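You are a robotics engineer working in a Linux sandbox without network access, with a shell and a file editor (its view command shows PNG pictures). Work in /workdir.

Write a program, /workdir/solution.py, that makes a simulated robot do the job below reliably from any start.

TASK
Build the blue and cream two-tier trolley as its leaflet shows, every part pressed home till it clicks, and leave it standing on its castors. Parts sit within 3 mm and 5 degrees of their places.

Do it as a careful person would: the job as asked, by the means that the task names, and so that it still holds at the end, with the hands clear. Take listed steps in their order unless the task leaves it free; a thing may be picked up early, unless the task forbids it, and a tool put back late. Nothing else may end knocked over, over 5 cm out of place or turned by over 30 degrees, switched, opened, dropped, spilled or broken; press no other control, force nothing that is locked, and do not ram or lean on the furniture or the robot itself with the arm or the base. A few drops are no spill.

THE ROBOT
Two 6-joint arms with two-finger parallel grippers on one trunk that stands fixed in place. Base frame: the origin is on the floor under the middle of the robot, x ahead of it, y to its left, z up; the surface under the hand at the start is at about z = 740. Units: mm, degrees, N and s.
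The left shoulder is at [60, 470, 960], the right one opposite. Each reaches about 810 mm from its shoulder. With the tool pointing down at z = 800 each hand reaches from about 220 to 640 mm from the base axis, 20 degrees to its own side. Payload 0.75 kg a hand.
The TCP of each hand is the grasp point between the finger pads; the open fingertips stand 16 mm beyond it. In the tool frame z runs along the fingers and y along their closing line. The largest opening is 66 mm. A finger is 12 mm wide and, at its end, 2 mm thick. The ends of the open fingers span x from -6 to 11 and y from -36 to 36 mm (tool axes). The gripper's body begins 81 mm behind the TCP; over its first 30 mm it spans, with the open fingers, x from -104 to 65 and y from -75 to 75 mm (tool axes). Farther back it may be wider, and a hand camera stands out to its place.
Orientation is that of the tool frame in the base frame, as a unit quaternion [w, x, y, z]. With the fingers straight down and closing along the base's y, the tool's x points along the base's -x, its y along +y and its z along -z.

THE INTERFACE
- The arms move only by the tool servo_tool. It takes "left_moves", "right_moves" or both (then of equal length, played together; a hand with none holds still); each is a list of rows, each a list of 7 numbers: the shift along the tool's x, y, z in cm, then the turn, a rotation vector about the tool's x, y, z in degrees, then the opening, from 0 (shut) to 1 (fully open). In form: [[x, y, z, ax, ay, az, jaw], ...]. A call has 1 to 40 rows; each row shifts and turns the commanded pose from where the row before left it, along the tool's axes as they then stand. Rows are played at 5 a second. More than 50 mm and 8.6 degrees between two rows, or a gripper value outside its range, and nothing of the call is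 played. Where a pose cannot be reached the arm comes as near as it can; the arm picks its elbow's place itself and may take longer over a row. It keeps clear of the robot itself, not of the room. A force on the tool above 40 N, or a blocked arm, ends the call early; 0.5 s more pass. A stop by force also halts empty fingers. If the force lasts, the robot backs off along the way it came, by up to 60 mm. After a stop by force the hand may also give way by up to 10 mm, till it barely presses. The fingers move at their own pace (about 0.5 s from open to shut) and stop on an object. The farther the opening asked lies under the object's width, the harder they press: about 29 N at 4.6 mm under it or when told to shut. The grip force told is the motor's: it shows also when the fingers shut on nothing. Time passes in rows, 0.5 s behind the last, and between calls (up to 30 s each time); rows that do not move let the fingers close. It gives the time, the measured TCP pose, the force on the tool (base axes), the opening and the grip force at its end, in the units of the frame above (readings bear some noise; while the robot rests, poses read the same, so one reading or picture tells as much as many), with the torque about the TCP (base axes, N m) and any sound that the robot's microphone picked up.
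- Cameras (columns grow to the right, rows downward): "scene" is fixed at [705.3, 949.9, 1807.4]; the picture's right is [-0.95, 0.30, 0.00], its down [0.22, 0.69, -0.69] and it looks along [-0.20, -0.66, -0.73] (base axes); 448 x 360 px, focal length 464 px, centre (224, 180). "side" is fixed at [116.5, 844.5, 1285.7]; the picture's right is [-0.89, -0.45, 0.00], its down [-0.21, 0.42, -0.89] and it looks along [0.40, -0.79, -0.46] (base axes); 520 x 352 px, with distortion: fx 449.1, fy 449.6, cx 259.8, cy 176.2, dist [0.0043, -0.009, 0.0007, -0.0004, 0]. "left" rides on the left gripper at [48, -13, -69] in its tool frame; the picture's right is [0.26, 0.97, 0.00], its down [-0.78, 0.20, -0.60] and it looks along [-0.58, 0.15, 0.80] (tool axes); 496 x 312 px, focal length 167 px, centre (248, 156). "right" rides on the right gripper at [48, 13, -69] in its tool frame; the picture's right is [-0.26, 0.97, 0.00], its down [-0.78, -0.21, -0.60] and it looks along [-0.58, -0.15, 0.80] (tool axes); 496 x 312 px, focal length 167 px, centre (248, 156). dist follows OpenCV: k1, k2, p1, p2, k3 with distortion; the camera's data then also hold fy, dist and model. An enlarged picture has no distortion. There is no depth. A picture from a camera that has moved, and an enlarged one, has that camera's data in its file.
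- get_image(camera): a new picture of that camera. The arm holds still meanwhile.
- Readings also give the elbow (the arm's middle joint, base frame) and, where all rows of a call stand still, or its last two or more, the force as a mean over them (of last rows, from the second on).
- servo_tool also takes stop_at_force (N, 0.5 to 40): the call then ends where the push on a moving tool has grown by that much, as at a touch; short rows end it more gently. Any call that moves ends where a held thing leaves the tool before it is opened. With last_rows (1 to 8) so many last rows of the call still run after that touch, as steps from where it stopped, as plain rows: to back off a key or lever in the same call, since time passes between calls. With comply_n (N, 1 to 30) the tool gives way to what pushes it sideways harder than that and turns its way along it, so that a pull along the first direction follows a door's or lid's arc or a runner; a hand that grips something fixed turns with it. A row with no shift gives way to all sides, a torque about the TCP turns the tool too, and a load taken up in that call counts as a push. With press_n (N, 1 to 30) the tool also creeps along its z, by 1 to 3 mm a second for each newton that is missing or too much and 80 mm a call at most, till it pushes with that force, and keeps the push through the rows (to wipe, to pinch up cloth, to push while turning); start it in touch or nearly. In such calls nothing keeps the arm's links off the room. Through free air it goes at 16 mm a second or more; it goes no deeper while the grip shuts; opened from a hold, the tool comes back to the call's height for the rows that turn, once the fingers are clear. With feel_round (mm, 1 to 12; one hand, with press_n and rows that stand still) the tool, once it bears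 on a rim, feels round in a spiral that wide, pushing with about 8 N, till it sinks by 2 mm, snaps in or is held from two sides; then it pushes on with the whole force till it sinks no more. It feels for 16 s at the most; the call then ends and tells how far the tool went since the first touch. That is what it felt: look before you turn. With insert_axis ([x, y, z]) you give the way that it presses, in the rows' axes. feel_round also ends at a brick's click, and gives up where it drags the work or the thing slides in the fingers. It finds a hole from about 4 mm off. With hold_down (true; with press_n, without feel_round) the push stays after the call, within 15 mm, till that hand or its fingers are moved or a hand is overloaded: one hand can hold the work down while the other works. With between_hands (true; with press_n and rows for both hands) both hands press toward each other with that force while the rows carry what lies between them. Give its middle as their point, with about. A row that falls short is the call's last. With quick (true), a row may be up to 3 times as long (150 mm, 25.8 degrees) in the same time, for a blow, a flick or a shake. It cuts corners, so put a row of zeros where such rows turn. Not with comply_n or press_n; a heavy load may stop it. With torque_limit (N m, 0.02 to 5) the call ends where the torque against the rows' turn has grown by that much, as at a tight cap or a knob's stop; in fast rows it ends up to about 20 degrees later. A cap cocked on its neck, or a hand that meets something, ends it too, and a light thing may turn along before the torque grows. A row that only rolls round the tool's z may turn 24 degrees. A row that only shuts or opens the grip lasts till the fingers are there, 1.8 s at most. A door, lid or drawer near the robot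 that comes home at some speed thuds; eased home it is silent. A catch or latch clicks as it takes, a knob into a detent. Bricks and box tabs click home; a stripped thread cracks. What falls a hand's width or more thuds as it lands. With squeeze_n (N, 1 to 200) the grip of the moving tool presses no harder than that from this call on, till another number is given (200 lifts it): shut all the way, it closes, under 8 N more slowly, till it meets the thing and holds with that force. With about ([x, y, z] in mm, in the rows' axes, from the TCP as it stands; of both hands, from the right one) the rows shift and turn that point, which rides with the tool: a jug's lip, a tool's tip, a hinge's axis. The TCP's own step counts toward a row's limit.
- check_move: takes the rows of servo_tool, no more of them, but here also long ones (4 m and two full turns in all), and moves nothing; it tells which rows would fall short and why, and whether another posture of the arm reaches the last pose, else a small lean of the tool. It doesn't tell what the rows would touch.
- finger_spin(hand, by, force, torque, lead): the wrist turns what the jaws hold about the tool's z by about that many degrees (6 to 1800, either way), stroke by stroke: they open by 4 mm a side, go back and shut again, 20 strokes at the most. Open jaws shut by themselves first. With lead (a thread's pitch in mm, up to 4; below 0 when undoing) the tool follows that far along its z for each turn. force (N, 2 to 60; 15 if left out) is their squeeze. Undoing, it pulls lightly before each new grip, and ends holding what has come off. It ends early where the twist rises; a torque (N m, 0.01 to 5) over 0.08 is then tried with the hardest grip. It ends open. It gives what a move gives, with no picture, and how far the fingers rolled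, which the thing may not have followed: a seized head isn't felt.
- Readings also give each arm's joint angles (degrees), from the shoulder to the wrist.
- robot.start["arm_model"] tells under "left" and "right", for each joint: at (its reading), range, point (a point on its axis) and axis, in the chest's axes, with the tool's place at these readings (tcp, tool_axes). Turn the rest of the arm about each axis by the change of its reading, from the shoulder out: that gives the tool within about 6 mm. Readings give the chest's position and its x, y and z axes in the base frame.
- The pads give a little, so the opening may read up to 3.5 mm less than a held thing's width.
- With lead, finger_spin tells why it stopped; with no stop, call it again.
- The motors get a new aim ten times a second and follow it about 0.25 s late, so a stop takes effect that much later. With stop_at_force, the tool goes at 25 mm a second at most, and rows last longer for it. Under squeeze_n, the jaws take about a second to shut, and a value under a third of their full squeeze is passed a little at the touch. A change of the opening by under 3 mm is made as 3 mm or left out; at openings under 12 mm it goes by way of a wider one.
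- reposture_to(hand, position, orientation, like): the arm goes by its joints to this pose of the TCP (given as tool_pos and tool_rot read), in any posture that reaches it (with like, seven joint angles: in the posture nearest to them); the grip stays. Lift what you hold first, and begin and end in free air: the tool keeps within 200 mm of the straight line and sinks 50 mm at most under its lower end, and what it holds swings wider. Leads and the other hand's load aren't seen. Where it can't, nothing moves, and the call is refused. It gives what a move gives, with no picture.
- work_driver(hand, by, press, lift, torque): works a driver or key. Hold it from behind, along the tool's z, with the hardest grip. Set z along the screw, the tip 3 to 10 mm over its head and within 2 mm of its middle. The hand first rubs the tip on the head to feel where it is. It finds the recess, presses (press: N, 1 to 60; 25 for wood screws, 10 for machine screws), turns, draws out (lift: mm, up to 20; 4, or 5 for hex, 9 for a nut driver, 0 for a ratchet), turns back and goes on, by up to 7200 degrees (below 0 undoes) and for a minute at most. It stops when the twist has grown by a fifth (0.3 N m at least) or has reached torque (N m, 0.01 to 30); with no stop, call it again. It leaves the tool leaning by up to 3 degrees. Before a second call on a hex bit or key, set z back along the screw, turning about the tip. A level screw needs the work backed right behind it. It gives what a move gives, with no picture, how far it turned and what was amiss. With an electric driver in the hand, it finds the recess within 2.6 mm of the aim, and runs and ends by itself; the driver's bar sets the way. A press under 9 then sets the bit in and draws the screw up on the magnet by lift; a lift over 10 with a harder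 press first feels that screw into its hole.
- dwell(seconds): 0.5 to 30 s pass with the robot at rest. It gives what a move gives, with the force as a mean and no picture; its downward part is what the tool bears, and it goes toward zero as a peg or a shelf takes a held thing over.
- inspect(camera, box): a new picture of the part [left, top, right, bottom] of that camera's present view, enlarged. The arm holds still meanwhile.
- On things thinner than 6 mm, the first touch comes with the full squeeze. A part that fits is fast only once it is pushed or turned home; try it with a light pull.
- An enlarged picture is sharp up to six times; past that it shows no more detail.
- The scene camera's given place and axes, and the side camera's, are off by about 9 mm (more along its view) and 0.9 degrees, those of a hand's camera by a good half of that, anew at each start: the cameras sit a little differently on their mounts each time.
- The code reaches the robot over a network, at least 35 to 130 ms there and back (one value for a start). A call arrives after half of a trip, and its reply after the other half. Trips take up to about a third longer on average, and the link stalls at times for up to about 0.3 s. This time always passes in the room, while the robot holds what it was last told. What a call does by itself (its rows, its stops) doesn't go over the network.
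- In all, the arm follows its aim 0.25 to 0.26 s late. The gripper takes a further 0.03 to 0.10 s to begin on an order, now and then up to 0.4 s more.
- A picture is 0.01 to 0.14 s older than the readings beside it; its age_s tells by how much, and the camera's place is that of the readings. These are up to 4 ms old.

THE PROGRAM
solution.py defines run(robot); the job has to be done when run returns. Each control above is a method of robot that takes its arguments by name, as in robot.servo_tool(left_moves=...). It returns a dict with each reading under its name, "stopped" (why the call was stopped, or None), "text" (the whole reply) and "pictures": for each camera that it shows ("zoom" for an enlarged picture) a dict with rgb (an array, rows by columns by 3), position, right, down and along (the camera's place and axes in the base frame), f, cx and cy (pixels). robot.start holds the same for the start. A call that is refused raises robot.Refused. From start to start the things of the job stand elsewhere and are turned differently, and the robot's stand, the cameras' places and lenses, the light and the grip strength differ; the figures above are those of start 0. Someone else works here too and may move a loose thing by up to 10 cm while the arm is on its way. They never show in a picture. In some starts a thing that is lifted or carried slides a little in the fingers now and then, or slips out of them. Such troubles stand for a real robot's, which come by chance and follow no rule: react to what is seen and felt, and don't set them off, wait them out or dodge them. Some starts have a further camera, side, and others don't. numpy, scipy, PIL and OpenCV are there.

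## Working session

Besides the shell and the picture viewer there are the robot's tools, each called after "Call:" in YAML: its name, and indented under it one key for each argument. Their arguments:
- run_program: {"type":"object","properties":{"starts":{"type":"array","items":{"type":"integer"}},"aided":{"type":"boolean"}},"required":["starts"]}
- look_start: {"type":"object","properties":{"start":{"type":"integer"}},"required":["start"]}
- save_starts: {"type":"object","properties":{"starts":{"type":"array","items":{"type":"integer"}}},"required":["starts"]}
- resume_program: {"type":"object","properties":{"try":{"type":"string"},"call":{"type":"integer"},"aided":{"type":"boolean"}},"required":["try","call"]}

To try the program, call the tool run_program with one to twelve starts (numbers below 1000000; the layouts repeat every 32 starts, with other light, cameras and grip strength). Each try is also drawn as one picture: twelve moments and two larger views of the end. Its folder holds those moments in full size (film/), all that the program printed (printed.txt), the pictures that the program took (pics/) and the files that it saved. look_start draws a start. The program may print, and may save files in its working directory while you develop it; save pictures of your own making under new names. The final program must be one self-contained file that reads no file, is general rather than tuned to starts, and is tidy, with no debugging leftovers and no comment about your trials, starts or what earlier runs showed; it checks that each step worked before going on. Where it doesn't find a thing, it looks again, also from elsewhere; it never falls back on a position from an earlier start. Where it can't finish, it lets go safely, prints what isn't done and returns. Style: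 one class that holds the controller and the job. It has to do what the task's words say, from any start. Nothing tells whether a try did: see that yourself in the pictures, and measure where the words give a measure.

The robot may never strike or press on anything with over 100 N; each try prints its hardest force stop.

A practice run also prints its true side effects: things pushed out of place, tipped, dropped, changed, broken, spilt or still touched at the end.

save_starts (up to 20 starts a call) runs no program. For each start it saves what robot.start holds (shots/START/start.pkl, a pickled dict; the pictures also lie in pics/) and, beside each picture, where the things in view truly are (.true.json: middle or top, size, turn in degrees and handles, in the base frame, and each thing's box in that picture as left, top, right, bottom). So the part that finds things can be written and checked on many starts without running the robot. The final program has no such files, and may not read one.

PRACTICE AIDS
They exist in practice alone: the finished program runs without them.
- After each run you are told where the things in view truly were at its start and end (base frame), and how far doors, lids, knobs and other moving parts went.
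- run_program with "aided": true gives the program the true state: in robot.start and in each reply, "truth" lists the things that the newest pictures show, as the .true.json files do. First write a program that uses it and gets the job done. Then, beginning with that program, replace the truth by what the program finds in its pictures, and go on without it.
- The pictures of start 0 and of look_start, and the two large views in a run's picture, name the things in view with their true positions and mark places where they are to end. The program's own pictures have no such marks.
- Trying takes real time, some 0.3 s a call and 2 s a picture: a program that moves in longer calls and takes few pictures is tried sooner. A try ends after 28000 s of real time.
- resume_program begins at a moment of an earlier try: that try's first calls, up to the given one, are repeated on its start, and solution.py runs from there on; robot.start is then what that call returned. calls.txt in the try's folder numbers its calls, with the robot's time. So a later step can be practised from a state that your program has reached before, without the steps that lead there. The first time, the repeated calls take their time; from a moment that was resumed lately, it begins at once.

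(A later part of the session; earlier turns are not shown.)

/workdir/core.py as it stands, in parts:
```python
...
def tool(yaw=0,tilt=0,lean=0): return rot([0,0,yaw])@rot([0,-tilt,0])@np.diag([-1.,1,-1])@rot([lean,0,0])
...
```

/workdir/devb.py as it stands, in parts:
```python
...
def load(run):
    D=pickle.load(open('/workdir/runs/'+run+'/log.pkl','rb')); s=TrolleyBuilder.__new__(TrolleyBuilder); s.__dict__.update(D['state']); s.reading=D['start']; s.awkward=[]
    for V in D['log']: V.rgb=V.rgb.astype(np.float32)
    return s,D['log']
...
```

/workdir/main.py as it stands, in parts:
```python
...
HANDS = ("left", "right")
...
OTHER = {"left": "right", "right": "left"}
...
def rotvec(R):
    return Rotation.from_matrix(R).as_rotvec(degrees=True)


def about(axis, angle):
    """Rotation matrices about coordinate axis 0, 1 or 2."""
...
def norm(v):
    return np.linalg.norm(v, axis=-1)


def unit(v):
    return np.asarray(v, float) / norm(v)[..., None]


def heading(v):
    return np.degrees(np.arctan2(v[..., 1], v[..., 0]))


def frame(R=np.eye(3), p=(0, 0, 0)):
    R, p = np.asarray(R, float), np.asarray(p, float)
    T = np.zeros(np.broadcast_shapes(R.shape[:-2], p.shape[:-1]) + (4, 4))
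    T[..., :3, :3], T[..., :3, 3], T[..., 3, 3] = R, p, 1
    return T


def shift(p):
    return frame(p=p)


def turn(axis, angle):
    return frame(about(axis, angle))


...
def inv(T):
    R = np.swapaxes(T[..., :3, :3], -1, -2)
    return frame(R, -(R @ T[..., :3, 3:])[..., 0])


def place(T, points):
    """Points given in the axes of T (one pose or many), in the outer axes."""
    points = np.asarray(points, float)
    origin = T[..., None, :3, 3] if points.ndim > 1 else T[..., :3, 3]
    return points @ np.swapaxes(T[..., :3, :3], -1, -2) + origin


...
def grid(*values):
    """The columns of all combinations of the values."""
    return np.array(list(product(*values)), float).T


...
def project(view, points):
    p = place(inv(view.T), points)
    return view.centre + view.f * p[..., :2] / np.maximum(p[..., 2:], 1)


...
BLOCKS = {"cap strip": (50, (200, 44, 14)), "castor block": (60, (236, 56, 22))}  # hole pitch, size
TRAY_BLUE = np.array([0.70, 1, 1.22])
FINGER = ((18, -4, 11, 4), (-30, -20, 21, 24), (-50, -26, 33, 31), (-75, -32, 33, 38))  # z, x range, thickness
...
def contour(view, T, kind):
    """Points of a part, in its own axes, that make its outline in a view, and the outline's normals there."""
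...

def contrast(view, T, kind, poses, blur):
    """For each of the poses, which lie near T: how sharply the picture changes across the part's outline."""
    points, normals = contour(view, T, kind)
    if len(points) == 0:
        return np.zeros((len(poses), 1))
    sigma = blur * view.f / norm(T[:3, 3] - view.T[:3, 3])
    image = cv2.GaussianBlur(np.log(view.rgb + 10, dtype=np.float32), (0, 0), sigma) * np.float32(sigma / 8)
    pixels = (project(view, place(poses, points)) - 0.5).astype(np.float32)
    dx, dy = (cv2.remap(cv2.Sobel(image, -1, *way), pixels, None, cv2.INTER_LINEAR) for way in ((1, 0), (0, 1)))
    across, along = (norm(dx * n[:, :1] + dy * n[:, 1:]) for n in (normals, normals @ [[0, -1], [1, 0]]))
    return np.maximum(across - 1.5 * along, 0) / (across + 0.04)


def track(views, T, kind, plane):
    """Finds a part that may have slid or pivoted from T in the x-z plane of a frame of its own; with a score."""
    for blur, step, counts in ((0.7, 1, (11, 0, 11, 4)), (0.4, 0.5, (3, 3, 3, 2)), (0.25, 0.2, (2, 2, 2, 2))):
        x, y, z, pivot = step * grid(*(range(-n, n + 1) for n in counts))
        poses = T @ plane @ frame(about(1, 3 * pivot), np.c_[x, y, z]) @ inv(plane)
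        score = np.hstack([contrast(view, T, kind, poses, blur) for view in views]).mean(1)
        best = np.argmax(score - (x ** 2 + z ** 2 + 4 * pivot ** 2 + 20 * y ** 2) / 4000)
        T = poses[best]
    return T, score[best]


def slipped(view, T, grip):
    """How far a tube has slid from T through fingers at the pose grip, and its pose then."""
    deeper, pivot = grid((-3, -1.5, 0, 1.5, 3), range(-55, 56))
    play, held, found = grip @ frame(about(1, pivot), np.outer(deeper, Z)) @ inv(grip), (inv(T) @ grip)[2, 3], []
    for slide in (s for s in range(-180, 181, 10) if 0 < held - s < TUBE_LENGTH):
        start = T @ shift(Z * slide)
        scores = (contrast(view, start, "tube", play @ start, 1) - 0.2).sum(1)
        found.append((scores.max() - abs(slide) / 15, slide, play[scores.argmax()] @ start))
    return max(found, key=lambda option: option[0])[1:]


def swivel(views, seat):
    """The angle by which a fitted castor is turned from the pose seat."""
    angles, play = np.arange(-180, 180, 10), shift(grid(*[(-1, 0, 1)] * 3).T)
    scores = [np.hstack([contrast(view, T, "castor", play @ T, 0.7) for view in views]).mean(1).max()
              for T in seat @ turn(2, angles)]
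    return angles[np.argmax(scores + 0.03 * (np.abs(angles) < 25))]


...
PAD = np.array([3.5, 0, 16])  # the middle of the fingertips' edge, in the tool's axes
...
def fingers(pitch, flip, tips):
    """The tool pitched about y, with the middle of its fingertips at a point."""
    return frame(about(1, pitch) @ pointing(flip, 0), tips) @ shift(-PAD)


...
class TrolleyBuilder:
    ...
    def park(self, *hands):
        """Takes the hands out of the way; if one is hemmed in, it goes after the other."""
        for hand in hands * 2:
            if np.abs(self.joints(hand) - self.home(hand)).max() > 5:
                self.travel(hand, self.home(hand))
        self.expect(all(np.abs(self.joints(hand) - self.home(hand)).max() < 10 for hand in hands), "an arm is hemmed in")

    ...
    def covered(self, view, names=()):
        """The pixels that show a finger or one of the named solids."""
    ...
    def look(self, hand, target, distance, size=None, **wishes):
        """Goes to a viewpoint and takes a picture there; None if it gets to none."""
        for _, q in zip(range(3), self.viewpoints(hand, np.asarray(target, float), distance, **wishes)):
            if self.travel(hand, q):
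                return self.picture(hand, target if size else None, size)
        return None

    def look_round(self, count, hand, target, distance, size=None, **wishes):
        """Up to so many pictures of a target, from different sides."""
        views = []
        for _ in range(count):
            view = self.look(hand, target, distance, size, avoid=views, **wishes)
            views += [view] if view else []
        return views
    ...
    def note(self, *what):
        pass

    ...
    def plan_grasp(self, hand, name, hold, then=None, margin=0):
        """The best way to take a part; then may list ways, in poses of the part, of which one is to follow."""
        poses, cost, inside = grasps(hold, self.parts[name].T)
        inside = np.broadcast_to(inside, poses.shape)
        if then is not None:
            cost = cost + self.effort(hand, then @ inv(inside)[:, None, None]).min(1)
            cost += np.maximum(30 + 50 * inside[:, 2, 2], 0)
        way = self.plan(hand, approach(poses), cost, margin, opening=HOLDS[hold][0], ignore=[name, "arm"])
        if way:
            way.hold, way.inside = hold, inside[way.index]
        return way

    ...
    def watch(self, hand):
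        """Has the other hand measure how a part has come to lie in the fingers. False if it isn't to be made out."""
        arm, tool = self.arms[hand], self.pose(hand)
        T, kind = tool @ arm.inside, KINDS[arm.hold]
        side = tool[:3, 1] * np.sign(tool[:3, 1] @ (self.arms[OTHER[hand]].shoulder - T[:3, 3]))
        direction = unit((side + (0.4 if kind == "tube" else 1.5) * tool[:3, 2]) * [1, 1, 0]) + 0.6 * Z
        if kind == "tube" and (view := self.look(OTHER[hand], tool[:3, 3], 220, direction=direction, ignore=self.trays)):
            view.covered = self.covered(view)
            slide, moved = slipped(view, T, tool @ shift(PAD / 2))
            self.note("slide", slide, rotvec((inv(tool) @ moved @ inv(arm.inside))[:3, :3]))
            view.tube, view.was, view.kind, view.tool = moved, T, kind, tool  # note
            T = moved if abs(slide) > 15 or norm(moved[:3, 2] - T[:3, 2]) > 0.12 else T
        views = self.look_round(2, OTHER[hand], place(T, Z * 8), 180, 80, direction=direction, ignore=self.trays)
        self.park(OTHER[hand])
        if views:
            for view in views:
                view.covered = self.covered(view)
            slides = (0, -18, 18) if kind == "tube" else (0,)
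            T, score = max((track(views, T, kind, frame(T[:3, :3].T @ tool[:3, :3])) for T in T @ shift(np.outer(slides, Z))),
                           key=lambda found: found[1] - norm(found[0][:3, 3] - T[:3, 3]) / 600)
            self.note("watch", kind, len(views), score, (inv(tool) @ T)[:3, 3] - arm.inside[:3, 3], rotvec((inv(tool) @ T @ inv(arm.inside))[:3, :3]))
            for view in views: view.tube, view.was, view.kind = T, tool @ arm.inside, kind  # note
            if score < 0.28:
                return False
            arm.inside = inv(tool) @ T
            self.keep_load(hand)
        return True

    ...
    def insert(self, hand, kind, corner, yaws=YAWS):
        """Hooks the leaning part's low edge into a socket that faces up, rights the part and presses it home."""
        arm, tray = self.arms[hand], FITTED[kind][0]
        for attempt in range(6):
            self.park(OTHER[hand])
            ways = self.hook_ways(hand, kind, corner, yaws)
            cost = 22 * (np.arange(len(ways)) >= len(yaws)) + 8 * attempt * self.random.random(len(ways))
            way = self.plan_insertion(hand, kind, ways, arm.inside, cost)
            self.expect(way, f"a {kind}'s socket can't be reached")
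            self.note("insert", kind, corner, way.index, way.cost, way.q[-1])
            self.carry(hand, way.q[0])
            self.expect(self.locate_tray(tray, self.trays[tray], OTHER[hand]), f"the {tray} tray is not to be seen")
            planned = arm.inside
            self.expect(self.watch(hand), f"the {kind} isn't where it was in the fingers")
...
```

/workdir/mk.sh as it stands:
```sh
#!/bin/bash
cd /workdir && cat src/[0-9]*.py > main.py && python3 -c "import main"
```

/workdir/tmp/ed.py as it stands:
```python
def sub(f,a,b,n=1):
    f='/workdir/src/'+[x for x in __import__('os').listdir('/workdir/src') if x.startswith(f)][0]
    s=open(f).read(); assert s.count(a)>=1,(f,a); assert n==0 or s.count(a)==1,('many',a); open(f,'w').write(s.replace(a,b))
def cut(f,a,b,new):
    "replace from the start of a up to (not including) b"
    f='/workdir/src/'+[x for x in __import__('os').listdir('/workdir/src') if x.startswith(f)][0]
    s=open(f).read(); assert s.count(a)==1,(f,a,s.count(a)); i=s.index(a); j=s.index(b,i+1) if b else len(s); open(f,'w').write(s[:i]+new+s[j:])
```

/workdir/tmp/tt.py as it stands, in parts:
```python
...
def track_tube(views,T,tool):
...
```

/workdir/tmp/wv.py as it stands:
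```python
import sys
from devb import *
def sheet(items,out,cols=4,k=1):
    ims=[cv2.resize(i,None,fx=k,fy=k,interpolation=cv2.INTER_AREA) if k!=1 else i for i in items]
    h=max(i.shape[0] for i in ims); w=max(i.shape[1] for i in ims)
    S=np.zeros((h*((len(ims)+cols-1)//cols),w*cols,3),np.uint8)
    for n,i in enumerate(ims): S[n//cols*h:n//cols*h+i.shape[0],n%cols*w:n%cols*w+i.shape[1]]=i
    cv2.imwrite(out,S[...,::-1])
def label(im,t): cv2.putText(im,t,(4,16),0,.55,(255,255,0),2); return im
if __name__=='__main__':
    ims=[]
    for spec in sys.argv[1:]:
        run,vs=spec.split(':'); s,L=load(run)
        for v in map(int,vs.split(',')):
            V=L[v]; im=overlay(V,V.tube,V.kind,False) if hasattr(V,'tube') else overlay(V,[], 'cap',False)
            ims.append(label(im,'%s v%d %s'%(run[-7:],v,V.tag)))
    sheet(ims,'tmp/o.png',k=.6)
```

View /workdir/tmp/o.png

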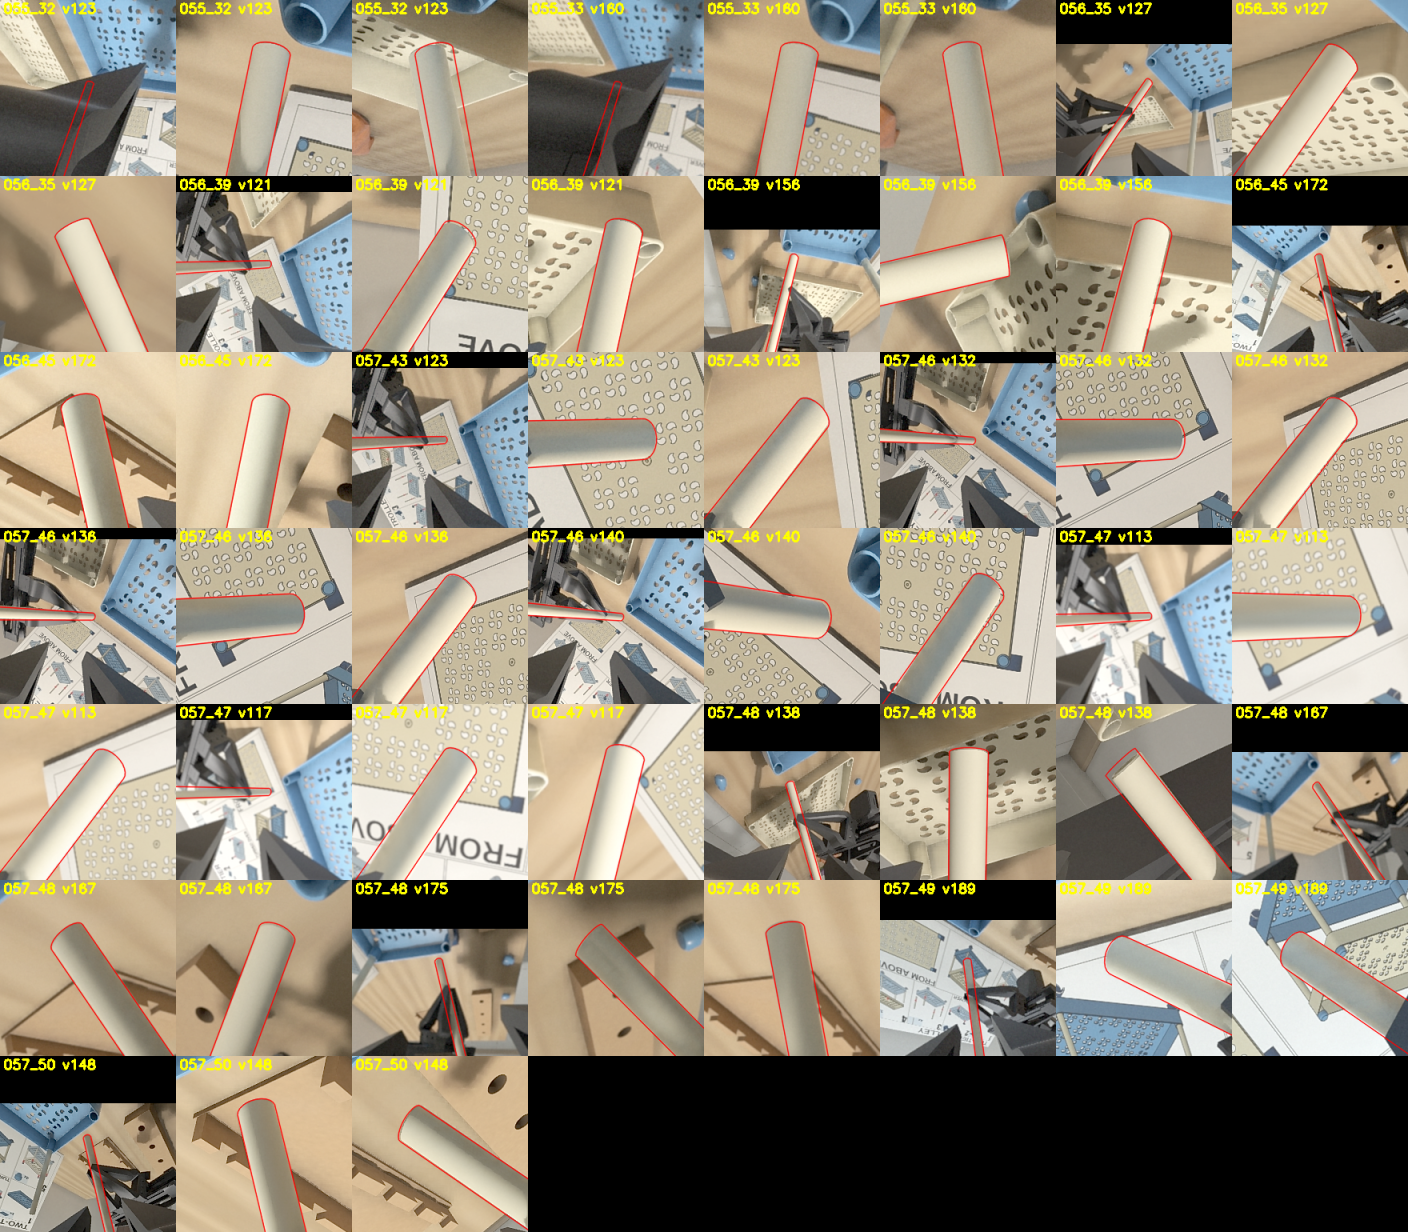

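```bash
cd /workdir; cp -r src src_057; cp main.py main_057.py; ./py - <<'E'
from ed import *
cut('30','def contrast(view','def track(views','''def sharpness(view, points, normals, blur):
    """For rows of points: how much each looks like an edge with that normal in the picture, and how much like clutter."""
    sigma = blur * view.f / norm(points[len(points) // 2].reshape(-1, 3).mean(0) - view.T[:3, 3])
    r, g, b = cv2.split(cv2.GaussianBlur(np.log(view.rgb + 10, dtype=np.float32), (0, 0), sigma) * np.float32(sigma / 8))
    image, pixels = cv2.merge([g, 3 * (r - g), 3 * (g - b)]), (project(view, points) - 0.5).astype(np.float32)
    dx, dy, seen = (cv2.remap(layer, pixels.reshape(len(points), -1, 2), None, cv2.INTER_LINEAR).reshape(*points.shape[:-1], -1)
                    for layer in (cv2.Sobel(image, -1, 1, 0), cv2.Sobel(image, -1, 0, 1), np.float32(~view.covered)))
    across, along = (norm(dx * n[..., :1] + dy * n[..., 1:]) for n in (normals, normals @ [[0, -1], [1, 0]]))
    return (np.where(seen[..., 0] > 0.5, np.maximum(across - 1.5 * along, 0) / (across + 0.03), FAINT),
            np.where(seen[..., 0] > 0.5, along / (along + 0.03), FAINT / 2))


def contrast(view, T, kind, poses, blur):
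    """For each of the poses, which lie near T: how sharply the picture changes across the part's outline."""
    points, normals = contour(view, T, kind)
    return sharpness(view, place(poses, points), normals, blur)[0] if len(points) else np.zeros((len(poses), 1))


''')
sub('30','def slipped(view','''def track_tube(views, T, grip):
    """Finds the low end of a tube that may have moved a little from T in fingers at the pose grip; with a score.

    First comes the axis, with sharp edges beside it and no clutter between them, and then the end along it.
    """
    def facing(view):
        sight = T[:3, 3] - view.T[:3, 3]
        across = unit(np.cross(T[:3, 2], sight))
        normal = unit(np.diff(project(view, T[:3, 3] + np.outer([0, 1], across)), axis=0)[0])
        return across, np.cross(across, T[:3, 2]) * np.sign(sight @ T[:3, 2]), normal

    held, poses = (inv(T) @ grip)[2, 3], T @ turn(2, heading((inv(T) @ grip)[:3, 1]) - 90)
    top, tip, aside = grid(range(-3, 4), np.arange(-12, 12.1, 0.5), np.arange(-2.5, 2.6, 0.5))
    poses = poses @ frame(about(1, np.degrees((top - tip) / held)), np.c_[tip, aside, 0 * tip])
    axes, score = place(poses, np.outer(np.linspace(6, max(held, 40), 24), Z)), -top ** 2 / 300 - tip ** 2 / 3000 - aside ** 2 / 150
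    for view in views:
        across, _, normal = facing(view)
        edge, clutter = sharpness(view, axes[:, :, None] + np.outer([-6.1, 6.1, -4.5, -2, 2, 4.5], across), normal, 0.35)
        score += (edge[..., :2].mean((1, 2)) - clutter[..., 2:].mean((1, 2))) / len(views)
    T, ends = poses[score.argmax()], np.arange(30, -30.1, -0.5)
    axis, total = place(T, np.outer(ends, Z))[:, None], -(ends / 25) ** 2
    for view in views:
        across, away, normal = facing(view)
        rim = 6.1 * about(2, np.linspace(30, 150, 9))[:, :2, 0] @ [across, away]
        normals = unit(np.gradient(project(view, T[:3, 3] + rim), axis=0)) @ [[0, -1], [1, 0]]
        total += np.cumsum(sharpness(view, axis + np.outer([-6.1, 6.1], across), normal, 0.35)[0].mean(1) - FAINT) / 2
        total += 18 * sharpness(view, axis + rim, normals, 0.35)[0].mean(1)
    return T @ shift(Z * ends[total.argmax()]), score.max() + FAINT / 2


def slipped(view''')
sub('30','TRAY_BLUE =','FAINT = 0.3  # the sharpness of an edge that is barely to be seen\nTRAY_BLUE =')
cut('70','''        if kind == "tube" and (view := self.look(OTHER''','''            for view in views: view.tube''','''        views = self.look_round(kind == "tube", OTHER[hand], tool[:3, 3], 220, direction=direction, ignore=self.trays)
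        for view in views:
            view.covered = self.covered(view)
            slide, moved = slipped(view, T, tool @ shift(PAD / 2))
            self.note("slide", slide, rotvec((inv(tool) @ moved @ inv(arm.inside))[:3, :3]))
            T = moved if abs(slide) > 15 or norm(moved[:3, 2] - T[:3, 2]) > 0.12 else T
        views += self.look_round(2, OTHER[hand], place(T, Z * 8), 180, 80, direction=direction, ignore=self.trays)
        self.park(OTHER[hand])
        if views:
            for view in views:
                view.covered = self.covered(view)
            if kind == "tube":
                T, score = track_tube(views, T, tool @ shift(PAD / 2))
            else:
                T, score = track(views, T, kind, frame(T[:3, :3].T @ tool[:3, :3]))
            self.note("watch", kind, len(views), score, (inv(tool) @ T)[:3, 3] - arm.inside[:3, 3], rotvec((inv(tool) @ T @ inv(arm.inside))[:3, :3]))
''')
E
./mk.sh; cat > tmp/tt2.py <<'E'
import sys,pickle,time
import tt
from devb import *
D=[];S=[];t0=time.time();rng=np.random.default_rng(0);E=[];N=[]
for o in tt.B:
    A,_=tt.track_tube(o.views,o.was,o.tool); g=o.tool@shift(PAD/2)
    T,sc=track_tube(o.views,o.was,g); d=place(inv(A),T[:3,3]); S.append(sc)
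    if norm(d)>1.1: print(o.name,d.round(1),round(sc,2))
    W=g@turn(1,rng.uniform(-6,6))@inv(g)@T@shift(Z*rng.uniform(-15,15))
    U,_=track_tube(o.views,W,g); e=place(inv(T),U[:3,3]); E.append(norm(e))
    if norm(e)>1.5: print('  perturbed',o.name,e.round(1))
    N.append(track_tube(o.views,g@turn(1,35)@inv(g)@T,g)[1])
print(np.percentile(S,[0,5,50,100]).round(2),'absent',np.percentile(N,[0,50,90,100]).round(2),np.percentile(E,[50,90,100]).round(1),time.time()-t0)
E
./py tmp/tt2.py
```

```text
055_32 v123 [-0.   1.5  0.5] 0.29
  perturbed 055_38 v233 [ 1.1 -0.5 -1. ]
  perturbed 055_38 v265 [-0.4 -0.   2.3]
057_46 v132 [ 0.  -0.5  1. ] 0.43
057_46 v136 [-1.  -0.5  0.5] 0.43
  perturbed 057_46 v144 [-1.1 -0.5  0.9]
057_47 v120 [0.  0.5 1. ] 0.5
057_47 v138 [-1.   0.5  0.5] 0.51
057_49 v180 [ 1.6 -0.5 -1. ] 0.58
[0.28 0.36 0.46 0.61] absent [-0.09  0.1   0.18  0.26] [0.4 1.2 2.3] 87.54433631896973
```

```bash
cd /workdir; cat > tmp/tc.py <<'E'
import sys,glob
from devb import *
import main_057 as old
D=[];SW=[]
for run in sorted(glob.glob('runs/057_start*'))+sorted(glob.glob('runs/056_start*'))[:4]:
    run=run.split('/')[1]
    try: s,L=load(run)
    except Exception: continue
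    for i,V in enumerate(L):
        if getattr(V,'kind','tube')!='tube' and getattr(L[i-1],'tube',None) is not None and np.array_equal(L[i-1].tube,V.tube):
            vs=L[i-1:i+1]; tool=V.fingers[HANDS.index(OTHER[V.hand])][0]
            for W in vs: W.covered=s.covered(W)
            pl=frame(V.was[:3,:3].T@tool[:3,:3])
            T,sc=track(vs,V.was,V.kind,pl); _,so=old.track(vs,V.was,V.kind,pl); d=place(inv(V.tube),T[:3,3]); _,sa=track(vs,V.was@shift([0,0,-45]),V.kind,pl)
            D.append((V.kind=='cap',norm(d),sc,so,sa))
            if norm(d)>1.5: print(run,i,V.kind,d.round(1),round(sc,2),round(so,2))
        if hasattr(V,'seat') and hasattr(L[i-1],'seat') and np.array_equal(L[i-1].seat,V.seat):
            vs=L[i-1:i+1]
            for W in vs: W.covered=s.covered(W)
            SW.append((swivel(vs,V.seat),old.swivel(vs,V.seat)))
D=np.array(D)
for k in(0,1): print(k,(D[:,0]==k).sum(),np.percentile(D[D[:,0]==k,1:],[0,50,95,100],axis=0).round(2).T)
print([(int(a),int(b)) for a,b in SW if a!=b],len(SW))
import tt
n=0
for o in tt.B:
    g=o.tool@shift(PAD/2); a=slipped(o.views[0],o.was,g); b=old.slipped(o.views[0],o.was,g)
    if abs(a[0])>15 or norm(a[1][:3,2]-o.was[:3,2])>.12 or abs(b[0])>15 or norm(b[1][:3,2]-o.was[:3,2])>.12: print(o.name,a[0],b[0],norm(a[1][:3,2]-o.was[:3,2]).round(2),norm(b[1][:3,2]-o.was[:3,2]).round(2))
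E
./py tmp/tc.py
```

```text
057_start43 48 castor [ 0.7 -4.   3.1] 0.4 0.33
057_start43 91 castor [-1.4 -1.5 -1. ] 0.49 0.4
057_start49 119 castor [ 2.3 -0.3 -0.8] 0.61 0.61
056_start36 121 castor [ 8.  -0.1 -0.5] 0.23 0.23
0 50 [[0.   0.32 2.39 8.05]
 [0.23 0.62 0.72 0.74]
 [0.22 0.59 0.68 0.73]
 [0.07 0.12 0.2  0.27]]
1 53 [[0.   0.4  0.94 1.04]
 [0.52 0.65 0.76 0.77]
 [0.4  0.56 0.68 0.68]
 [0.07 0.18 0.31 0.41]]
[] 28
055_32 v123 -110 -60 0.6 0.31
055_32 v155 -110 30 0.7 0.17
055_32 v187 0 0 0.92 0.92
055_32 v219 -120 50 0.92 0.38
055_33 v160 0 0 0.92 0.92
055_33 v163 0 0 0.92 0.92
055_38 v171 -120 -70 0.45 0.12
055_38 v233 30 0 0.91 0.92
055_38 v265 0 0 0.92 0.92
055_41 v133 0 0 0.92 0.92
055_41 v185 60 60 0.91 0.92
055_41 v217 -70 -30 0.42 0.19
057_47 v120 0 0 0.92 0.92
057_49 v171 0 0 0.92 0.92
057_49 v180 -20 -20 0.05 0.02
057_50 v153 -10 -10 0.21 0.19
```

```bash
cd /workdir; grep -E "slide|watch tube" runs/057_start47/notes.txt | head -8;  grep -E "slide|watch tube" runs/057_start49/notes.txt | head -5; ./py tmp/wv.py 057_start47:118,119,120 057_start49:169,170,171 057_start43:47,48 056_start36:120,121 057_start49:118,119
```

```text
[638 t877 v112] slide -10 [ 0. -1. -0.]
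[645 t885 v114] watch tube 2 0.44 [8.  0.2 0. ] [ 0. -0. -0.]
[661 t909 v116] slide 0 [ 0. -1.  0.]
[668 t917 v118] watch tube 2 0.48 [-5.79 -0.5   1.3 ] [ 0.  -2.4  0. ]
[691 t954 v121] watch tube 2 0.62 [0.72 0.   0.36] [-0.   2.4  0. ]
[750 t1041 v128] slide 0 [ 0.  0. -0.]
[758 t1052 v130] watch tube 2 0.54 [0.8 0.5 1.5] [ 0.  -0.6 -0. ]
[801 t1111 v137] slide 0 [-0. -1. -0.]
[457 t649 v92] slide [497.6    1.34 774.  ] -49.33
[989 t1456 v172] watch tube 2 0.61 [0.5 1.7 1.2] [ 0.  -0.6  0. ]
[1051 t1553 v179] slide -20 [ 0.  1. -0.]
[1058 t1562 v181] watch tube 2 0.63 [-3.85 -1.    1.86] [-0.   0.1  0. ]
[1102 t1628 v188] slide 0 [ 0. -1.  0.]
```

View /workdir/tmp/o.png

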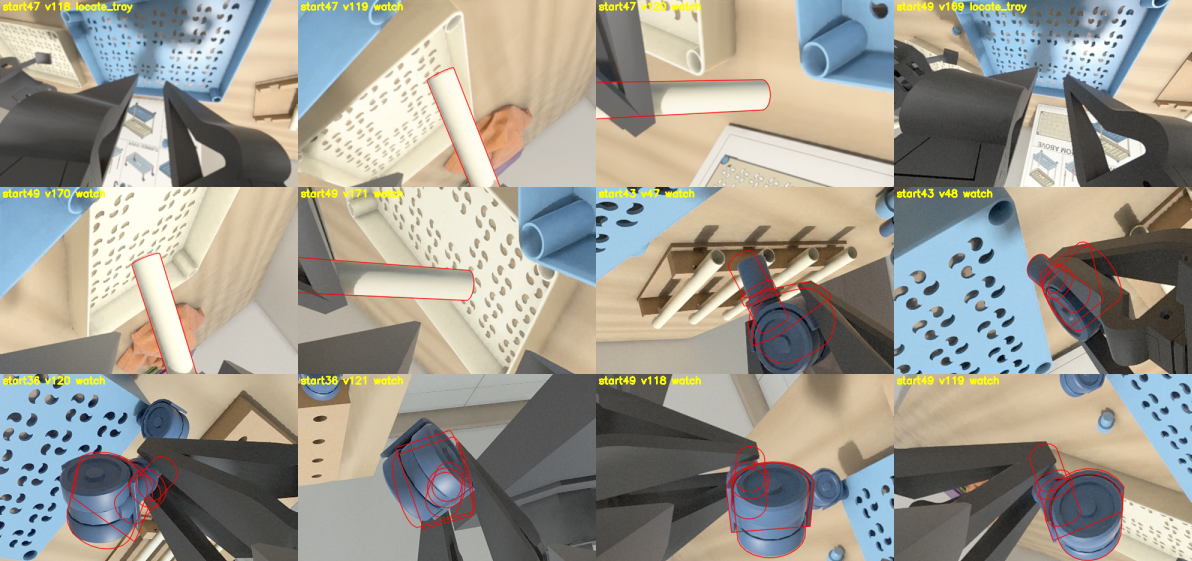

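```bash
cd /workdir; ./py - <<'E'
from ed import *
sub('70','''            cost += np.maximum(30 + 50 * inside[:, 2, 2], 0)
''','''            cost += np.maximum(30 + 50 * inside[:, 2, 2], 0)
        if then is not None and hold == "cap":  # level fingers would land on the rim before the cap is home
            cost += np.interp(inside[:, 2, 2], [-0.4, -0.17, -0.16], [0, 30, 1e9]) + np.where(inside[:, 2, 2] > -0.17, np.inf, 0)
''')
sub('70','''            cost += np.interp(inside[:, 2, 2], [-0.4, -0.17, -0.16], [0, 30, 1e9]) + np.where(inside[:, 2, 2] > -0.17, np.inf, 0)
''','''            cost += np.interp(inside[:, 2, 2], [-0.4, -0.16], [0, 30], right=np.inf)
''')
sub('70','''        for attempt in range(6):
            self.park(OTHER[hand])
            ways = self.hook_ways''','''        for attempt in range(3 if kind == "cap" else 6):
            self.park(OTHER[hand])
            ways = self.hook_ways''')
E
./mk.sh; for d in runs/056_start* runs/057_start*; do echo == $d; awk '/MARK tube 4/{f=1} /MARK pressing/{f=0} f' $d/notes.txt | grep -E "cream grip|last look|in hand|mount|depths|tray blue|TROUBLE" | cut -d']' -f2- | cut -c1-130 | head -22; done
```

```text
== runs/056_start34
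 tray blue 121 [450.08   1.11 777.6 ] [-0. -0.  1.] 90.62
 cream grip 10 14.01 [21.56 38.29 93.15 -7.62 32.2  10.21]
 last look tray (68, np.float64(3.5085996796845578), array([-37.87,  47.48,   2.83]))
 TROUBLE the cream tray has moved
 tray blue 122 [449.81   0.99 777.75] [-0.  0.  1.] 90.64
 tray blue 128 [449.98   1.27 777.52] [-0.  0.  1.] 90.7
 cream grip 47 14.15 [ 6.82 46.67 75.42 -6.45 66.2  -7.27]
 last look tray (47, np.float64(2.35321391398589), array([0.17, 0.06, 2.92]))
 in hand 47 5.28 [ 0.97  0.29 -1.12] [0.17 0.06 0.47]
 tray blue 130 [450.26   1.39 777.67] [-0.01  0.    1.  ] 90.68
 mount 15.62 [ 56.43  36.83  49.89   1.54  83.18 146.37]
 in hand 38 4.35 [-0.17 -0.28  0.67] [-0.01 -0.55 -0.02]
 in hand 49 5.33 [-0.08  0.44 -0.3 ] [0.35 0.37 0.09]
 depths [8.52 9.23 6.68 7.39]
== runs/056_start35
 tray blue 117 [458.03  22.42 777.94] [-0. -0.  1.] 89.37
 cream grip 6 21.52 [   8.79   27.01  119.94   44.16   31.87 -106.77]
 last look tray (90, np.float64(5.3498244217457085), array([0.25, 0.24, 2.5 ]))
 in hand 47 2.33 [ 0.13 -0.39 -1.08] [ 0.62 -0.17  0.04]
 tray blue 121 [457.94  22.15 777.73] [-0. -0.  1.] 89.34
 mount 6.23 [ 54.74  33.31  58.36  11.82  68.29 -37.56]
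 in hand 47 2.34 [ 0.01 -0.21  0.06] [0.12 0.12 0.1 ]
 in hand 44 2.35 [ 0.05 -0.07 -0.09] [-0.33  0.12 -0.21]
 depths [10.51  9.62 10.19  9.3 ]
== runs/056_start36
== runs/056_start37
== runs/056_start39
 tray blue 123 [451.79  12.47 777.7 ] [-0.  0.  1.] 89.97
 cream grip 41 13.83 [ 7.21 48.27 75.92  6.22 79.3  12.51]
 last look tray (50, np.float64(3.3511640595157104), array([-0.33, -0.21,  2.48]))
 in hand 31 2.28 [-0.82  0.75 -1.41] [ 0.61 -0.17 -0.27]
 tray blue 125 [451.19  12.65 777.33] [-0. -0.  1.] 89.93
 mount 9.49 [ 51.79  28.42  67.1   17.39  63.51 140.29]
 in hand 25 1.34 [ 0.12 -0.01  0.59] [ 0.13 -0.07  0.16]
 in hand 28 1.35 [ 0.05  0.05 -0.53] [ 0.29  0.16 -0.05]
 depths [2.79 1.69 4.38 3.27]
 in hand 29 1.35 [-0.38  0.02 -0.11] [-0.18  0.1  -0.1 ]
 tray blue 122 [451.55  12.85 777.54] [-0.  0.  1.] 89.73
 mount 9.9 [ 51.87  28.34  67.36  17.28  62.98 140.44]
 in hand 24 1.34 [-0.1  -0.06  0.41] [-0.16 -0.17  0.08]
 in hand 28 1.35 [-0.05  0.14 -0.24] [ 0.35  0.15 -0.07]
 depths [10.07 10.92  9.56 10.4 ]
== runs/056_start40
 tray blue 130 [462.47  31.06 777.83] [-0.01  0.    1.  ] 90.04
 cream grip 41 12.47 [12.1  48.2  76.21  2.2  81.76 -1.04]
 last look tray (61, np.float64(3.3481257644123303), array([ 0.05, -0.05,  2.59]))
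 in hand 48 2.88 [ 1.21  0.27 -2.02] [1.17 0.06 0.85]
 tray blue 129 [462.28  30.95 777.68] [-0.  0.  1.] 89.99
 mount 7.63 [ 52.05  33.6   58.45  17.95  69.22 139.38]
 in hand 39 2.97 [-0.1  -0.19  0.19] [-0.58 -0.17 -0.  ]
 in hand 48 2.96 [ 0.2   0.14 -0.2 ] [0.6  0.18 0.19]
 depths [ 9.65 11.08  8.01  9.44]
== runs/056_start42
 tray blue 113 [455.35   3.4  777.6 ] [-0. -0.  1.] 89.73
 cream grip 47 14.33 [ 2.5  45.95 76.67 -0.14 66.84 -6.5 ]
 last look tray (52, np.float64(3.3367999412370324), array([-0.17,  0.18,  2.36]))
 in hand 43 2.35 [-0.26  0.16 -2.12] [ 0.37 -0.02 -0.07]
 tray blue 123 [455.44   3.23 777.8 ] [-0. -0.  1.] 89.67
 mount 16.56 [ 54.32  39.37  44.05   6.64  88.42 147.86]
 in hand 33 2.35 [ 0.07 -0.01  0.36] [-0.25 -0.45  0.07]
 in hand 44 2.33 [ 0.3   0.18 -0.07] [0.37 0.23 0.19]
 depths [12.05 13.37  9.8  11.12]
== runs/056_start43
 tray blue 138 [461.29 -38.69 777.76] [-0.01 -0.    1.  ] 89.54
 cream grip 14 9.02 [ 19.3   30.15 107.9   -4.27  36.32  16.93]
 last look tray (85, np.float64(4.353577041927238), array([0.64, 0.01, 2.66]))
 in hand 43 2.35 [ 0.36 -0.06 -0.03] [-0.08 -0.04  0.09]
 tray blue 131 [461.52 -38.3  777.73] [-0. -0.  1.] 89.54
 mount 8.47 [ 54.37  36.4   49.09   0.01  89.75 -34.66]
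 in hand 43 2.32 [-0.28  0.57  1.18] [ 0.52  0.46 -0.07]
 in hand 43 2.35 [ 0.09 -0.2  -0.27] [-0.59 -0.06 -0.13]
 depths [9.02 6.47 9.46 6.92]
== runs/056_start44
== runs/056_start45
 tray blue 106 [417.48  -6.72 777.44] [-0. -0.  1.] 88.55
 cream grip 49 9.71 [  7.54  28.89 110.49   1.24  44.44  -6.22]
 last look tray (49, np.float64(3.347130620515422), array([ 0.01, -0.2 ,  2.75]))
 in hand 30 1.35 [-0.35  0.26 -0.9 ] [ 0.28  0.08 -0.16]
 tray blue 113 [417.42  -6.89 777.55] [-0.  0.  1.] 88.39
 mount 13.66 [ 58.85  34.62  51.72   3.4   88.   143.37]
 in hand 26 1.33 [-0.07 -0.02  0.49] [ 0.4  -0.1  -0.19]
 in hand 30 1.35 [-0.13 -0.01 -0.48] [-0.4  -0.05  0.3 ]
 depths [11.71 10.79 11.39 10.47]
== runs/057_start42
 tray blue 122 [452.5    0.4  777.45] [-0. -0.  1.] 88.95
 cream grip 12 15.86 [23.71 35.21 97.92 -1.72 36.65 16.38]
 last look tray (78, np.float64(4.34242961114974), array([0.5 , 0.42, 2.27]))
 in hand 36 1.35 [ 0.67  0.58 -1.73] [ 0.8  -0.21  0.18]
 tray blue 120 [453.02   0.98 777.92] [-0.  0.  1.] 88.93
 mount 13.13 [ 54.95  39.65  43.62   6.18  87.9  -30.72]
 in hand 36 0.35 [ 0.04 -0.    0.61] [-0.2   0.59 -0.18]
 in hand 35 1.35 [-0.03  0.08 -0.13] [ 0.07 -0.25  0.02]
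 depths [3.02 1.76 6.18 4.92]
 in hand 37 1.35 [ 0.11 -0.13 -0.69] [-0.   -0.25  0.17]
 tray blue 122 [453.82   0.46 777.63] [-0.  0.  1.] 88.99
 mount 13.14 [ 54.77  39.62  43.6    6.37  87.96 -30.92]
 in hand 35 1.35 [0.02 0.03 0.71] [-0.09  0.5  -0.1 ]
 in hand 36 1.35 [-0.07  0.06  0.03] [ 0.   -0.19  0.  ]
 depths [4.12 3.67 8.24 7.8 ]
 in hand 36 1.35 [ 0.07 -0.16 -0.87] [ 0.15 -0.34  0.15]
 tray blue 124 [455.63   0.73 777.64] [-0.  0.  1.] 88.86
 mount 13.99 [ 54.69  40.09  42.73   6.28  88.33 -30.8 ]
 in hand 32 1.33 [-0.17  0.32  0.94] [-0.04  0.63 -0.28]
 in hand 39 1.35 [ 0.12 -0.12 -0.09] [-0.01 -0.25  0.15]
 depths [4.14 3.35 7.72 6.94]
 in hand 35 1.35 [ 0.07 -0.05 -0.84] [-0.01 -0.29  0.13]
== runs/057_start43
 tray blue 134 [454.14 -37.83 777.68] [-0. -0.  1.] 89.35
 cream grip 14 7.94 [ 19.3   30.22 107.79  -4.3   36.36  17.03]
 last look tray (84, np.float64(4.3533852422936405), array([ 0.35, -0.06,  2.51]))
 in hand 43 2.34 [ 0.57  0.48 -1.42] [ 0.82 -0.06  0.27]
 tray blue 129 [454.26 -38.28 777.87] [-0.  0.  1.] 89.28
 mount 6.2 [ 54.74  34.29  52.86   0.47  87.52 -34.09]
 in hand 47 2.32 [-0.3   0.44  0.98] [0.45 0.36 0.05]
 in hand 45 2.35 [-0.03 -0.08 -0.17] [-0.36 -0.09 -0.19]
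 depths [6.17 4.89 8.76 7.48]
== runs/057_start46
 tray blue 129 [459.14 -31.41 777.42] [-0. -0.  1.] 91.67
 cream grip 15 9.04 [ 12.42  45.85  76.43   0.06  57.38 -79.02]
 last look tray (47, np.float64(1.3532688093451313), array([0.1 , 0.  , 2.87]))
 in hand 44 4.32 [ 0.29 -0.23 -1.24] [0.87 0.26 0.01]
 tray blue 132 [459.55 -31.43 777.51] [-0. -0.  1.] 91.68
 mount 11.65 [ 51.84  33.64  53.73   8.36  86.94 141.5 ]
 in hand 37 4.35 [-0.02  0.11  1.53] [-0.6  -1.04  0.14]
 in hand 45 4.35 [-0.49 -0.04  0.13] [-0.53  0.92 -0.02]
 depths [ 0.67 -2.29  1.04 -1.92]
 in hand 43 4.34 [ 0.11  0.17 -1.49] [ 1.1   0.16 -0.03]
 tray blue 134 [464.89 -32.57 777.54] [-0. -0.  1.] 90.58
 mount 12.35 [ 51.44  34.71  51.9    8.35  87.63 142.32]
 in hand 34 4.35 [-0.17 -0.27  1.09] [-0.59 -0.85  0.06]
 in hand 47 4.35 [-0.16 -0.19  0.57] [-1.05 -0.52 -0.02]
 depths [ 0.98 -2.79  7.17  3.4 ]
 in hand 42 4.05 [ 0.08  0.29 -1.93] [ 1.53  0.2  -0.12]
 tray blue 132 [466.82 -33.6  777.81] [-0.01  0.    1.  ] 89.63
 mount 13.64 [ 51.64  36.25  49.06   7.64  89.88 143.47]
 in hand 36 4.35 [-0.34 -0.15  0.77] [-0.5  -0.53  0.09]
 in hand 48 4.34 [-0.03  0.37 -0.24] [0.21 0.78 0.15]
 depths [ 0.38 -1.59  0.94 -1.03]
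 in hand 45 4.35 [-0.11  0.08 -0.13] [ 0.33  0.28 -0.19]
== runs/057_start47
 tray blue 117 [459.12  -3.62 777.73] [-0. -0.  1.] 90.07
 cream grip 44 13.77 [ 11.91  45.71  77.87 -15.33  61.82 121.71]
 last look tray (72, np.float64(2.347828019084403), array([0.28, 0.34, 2.85]))
 in hand 31 1.3 [ 0.2   1.52 -1.09] [ 0.57 -0.15  0.14]
 tray blue 127 [459.2   -3.62 777.78] [-0.  0.  1.] 90.04
 mount 7.42 [ 53.49  33.84  54.53   9.52  77.22 -36.49]
 in hand 31 1.34 [-0.01  0.42  0.5 ] [ 0.13  0.56 -0.01]
 in hand 29 1.34 [ 0.29 -0.47 -0.31] [-0.39 -0.47  0.06]
 depths [12.54 12.01 12.97 12.44]
== runs/057_start48
 tray blue 124 [456.94 -30.04 777.73] [-0. -0.  1.] 87.74
 cream grip 41 11.41 [ 7.99 38.8  95.89  0.25 68.    3.63]
 last look tray (39, np.float64(1.348109991527508), array([-0.21, -0.25,  2.5 ]))
 in hand 22 1.3 [ 0.59  0.56 -2.3 ] [0.95 0.1  0.42]
 tray blue 127 [456.64 -30.69 777.7 ] [-0.  0.  1.] 87.56
 mount 7.38 [ 49.64  22.61  76.34  15.47  59.5  135.31]
 TROUBLE the tray isn't where it was in the fingers
 tray blue 85 [456.84 -29.86 777.14] [-0.01 -0.    1.  ] 87.65
 tray blue 124 [456.86 -30.11 777.78] [ 0. -0.  1.] 87.73
 cream grip 7 11.44 [ 7.97 39.14 95.18  0.33 68.37  3.79]
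 last look tray (40, np.float64(2.3330707413698875), array([ 0.25, -0.09,  2.27]))
 in hand 23 1.31 [-0.61 -0.05 -0.08] [-0.1  -0.03 -0.04]
 tray blue 136 [456.73 -30.66 777.44] [-0.  0.  1.] 87.52
 mount 7.59 [ 49.64  22.55  76.28  15.09  59.86 135.52]
 TROUBLE the tray isn't where it was in the fingers
 tray blue 84 [457.19 -30.1  777.16] [-0.01 -0.    1.  ] 87.62
 tray blue 120 [456.79 -30.1  777.58] [ 0. -0.  1.] 87.66
 cream grip 7 11.52 [ 7.93 38.97 95.54  0.08 68.2   3.35]
 last look tray (39, np.float64(1.3523705088994973), array([-0.37,  0.15,  2.33]))
 in hand 24 1.3 [-0.68  0.45 -1.68] [0.9  0.07 0.15]
 tray blue 136 [456.42 -30.28 777.35] [-0.  0.  1.] 87.56
 mount 7.6 [ 49.69  22.42  76.53  15.21  59.47 135.46]
== runs/057_start49
 tray blue 117 [509.03  13.09 777.73] [-0.  0.  1.] 91.24
 cream grip 5 19.67 [12.99 43.14 89.22 39.63 36.76 94.22]
 last look tray (58, np.float64(3.341945679420853), array([ 0.01, -0.25,  2.67]))
 in hand 53 2.95 [ 0.2  -0.28 -0.64] [ 0.53 -0.15  0.03]
 tray blue 120 [509.17  13.07 777.68] [-0.  0.  1.] 91.16
 mount 5.39 [ 47.34  35.56  56.87  19.19  66.99 129.68]
 in hand 51 2.97 [-0.18 -0.01  0.23] [-0.32 -0.05 -0.07]
 in hand 48 2.96 [-0.39 -0.36  1.87] [-1.24  1.1  -0.08]
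 depths [ 0.45 -4.86  0.65 -4.66]
 in hand 53 2.94 [ 0.48  0.43 -2.22] [ 1.48 -0.8   0.11]
 tray blue 113 [517.37  12.03 777.61] [-0.  0.  1.] 90.83
 mount 6.18 [ 46.62  36.78  54.78  19.46  67.85 129.54]
 in hand 50 2.97 [-0.15  0.03  0.35] [-0.14 -0.1   0.02]
 in hand 53 2.97 [ 0.02 -0.03 -0.13] [ 0.06  0.06 -0.03]
 depths [11.12 11.2  10.68 10.75]
== runs/057_start50
 tray blue 129 [445.06  39.48 777.86] [-0. -0.  1.] 87.37
 cream grip 40 17.86 [ 24.45  46.26  79.58 -19.62  71.09 139.33]
 last look tray (92, np.float64(5.339149363613274), array([-0.15, -0.15,  2.62]))
 TROUBLE the tray isn't where it was in the fingers
 tray blue 105 [444.96  39.04 778.03] [0. 0. 1.] 87.39
 tray blue 123 [444.8   39.26 778.08] [0. 0. 1.] 87.33
 cream grip 6 17.78 [ 24.5   46.31  79.48 -19.69  71.08 139.14]
 last look tray (92, np.float64(5.344284744414409), array([-0.01,  0.23,  2.58]))
 in hand 52 2.32 [ 0.62  1.55 -1.9 ] [1.39 0.02 0.28]
 tray blue 122 [444.45  39.19 778.08] [0. 0. 1.] 87.31
 mount 7.88 [ 55.3   34.55  55.35  14.25  69.09 -31.34]
 in hand 53 4.35 [-2.36  0.23 -2.96] [0.1  0.66 0.06]
 in hand 57 5.34 [ 0.13 -0.2  -0.08] [-0.13 -0.07 -0.03]
 depths [14.19 14.86 12.11 12.78]
== runs/057_start51
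 tray blue 107 [ 499.68 -111.86  777.55] [-0. -0.  1.] 88.33
 cream grip 16 4.98 [  5.2   46.77  74.39  -3.22  58.97 -13.33]
 last look tray (78, np.float64(3.3516939856460226), array([0.12, 0.12, 2.42]))
 in hand 40 1.35 [ 0.02 -0.05 -0.84] [ 0.11 -0.15  0.06]
 tray blue 90 [ 499.78 -112.42  777.98] [-0.01 -0.    1.  ] 88.38
 mount 4.45 [ 46.97  31.72  57.36  -3.42  91.1  -43.82]
 in hand 41 1.35 [-0.06  0.07  0.86] [ 0.32  0.33 -0.2 ]
 in hand 42 1.35 [-0.02  0.02 -0.21] [-0.37 -0.38 -0.03]
 depths [11.7  10.43 13.77 12.5 ]
```

```bash
cd /workdir; grep -n -m1 -B3 "TROUBLE the tray isn" runs/057_start50/notes.txt | cut -c1-120; grep -m1 -B4 "TROUBLE the tray isn" runs/057_start48/notes.txt | cut -c1-120;  grep -E "depths|TROUBLE|mount" runs/057_start42/notes.txt runs/057_start46/notes.txt | cut -c1-120
```

```text
232-[922 t1327 v156] cream grip 40 17.86 [ 24.45  46.26  79.58 -19.62  71.09 139.33]
233-[924 t1328 v157] last look tray (92, np.float64(5.339149363613274), array([-0.15, -0.15,  2.62]))
234-[931 t1340 v157] took wall [1.6]
235:[934 t1344 v158] TROUBLE the tray isn't where it was in the fingers
[1039 t1447 v183] took wall [1.6]
[1042 t1451 v184] in hand 22 1.3 [ 0.59  0.56 -2.3 ] [0.95 0.1  0.42]
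[1045 t1454 v185] tray blue 127 [456.64 -30.69 777.7 ] [-0.  0.  1.] 87.56
[1046 t1457 v185] mount 7.38 [ 49.64  22.61  76.34  15.47  59.5  135.31]
[1051 t1464 v186] TROUBLE the tray isn't where it was in the fingers
runs/057_start42/notes.txt:[869 t1286 v150] mount 13.13 [ 54.95  39.65  43.62   6.18  87.9  -30.72]
runs/057_start42/notes.txt:[878 t1300 v152] depths [3.02 1.76 6.18 4.92]
runs/057_start42/notes.txt:[888 t1316 v154] mount 13.14 [ 54.77  39.62  43.6    6.37  87.96 -30.92]
runs/057_start42/notes.txt:[901 t1336 v156] depths [4.12 3.67 8.24 7.8 ]
runs/057_start42/notes.txt:[911 t1352 v158] mount 13.99 [ 54.69  40.09  42.73   6.28  88.33 -30.8 ]
runs/057_start42/notes.txt:[925 t1373 v160] depths [4.14 3.35 7.72 6.94]
runs/057_start42/notes.txt:[935 t1388 v162] mount 15.33 [ 54.4   40.79  41.46   6.44  88.9  -31.15]
runs/057_start42/notes.txt:[945 t1402 v163] TROUBLE the tray met something
runs/057_start42/notes.txt:[1016 t1502 v178] mount 17.47 [ 53.98  39.    44.76   6.57  87.85 148.21]
runs/057_start42/notes.txt:[1029 t1523 v180] depths [13.49 13.82 12.09 12.42]
runs/057_start46/notes.txt:[1009 t1406 v177] mount 11.65 [ 51.84  33.64  53.73   8.36  86.94 141.5 ]
runs/057_start46/notes.txt:[1023 t1427 v179] depths [ 0.67 -2.29  1.04 -1.92]
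runs/057_start46/notes.txt:[1034 t1444 v181] mount 12.35 [ 51.44  34.71  51.9    8.35  87.63 142.32]
runs/057_start46/notes.txt:[1048 t1466 v183] depths [ 0.98 -2.79  7.17  3.4 ]
runs/057_start46/notes.txt:[1059 t1485 v185] mount 13.64 [ 51.64  36.25  49.06   7.64  89.88 143.47]
runs/057_start46/notes.txt:[1073 t1507 v187] depths [ 0.38 -1.59  0.94 -1.03]
runs/057_start46/notes.txt:[1084 t1525 v189] mount 14.05 [ 51.66  35.13  51.14   7.92  88.46 143.57]
runs/057_start46/notes.txt:[1098 t1547 v191] depths [3.28 3.71 4.34 4.77]
runs/057_start46/notes.txt:[1103 t1558 v191] TROUBLE the cream tray didn't go onto the tubes
runs/057_start46/notes.txt:[1171 t1649 v206] mount 6.38 [ 50.94  32.22  56.43  11.13  81.96 -37.84]
runs/057_start46/notes.txt:[1184 t1668 v208] depths [ 6.74  5.94 16.03 15.22]
runs/057_start46/notes.txt:[1351 t1895 v234] TROUBLE the cap has moved
runs/057_start46/notes.txt:[1583 t2206 v274] TROUBLE a cap didn't click
```

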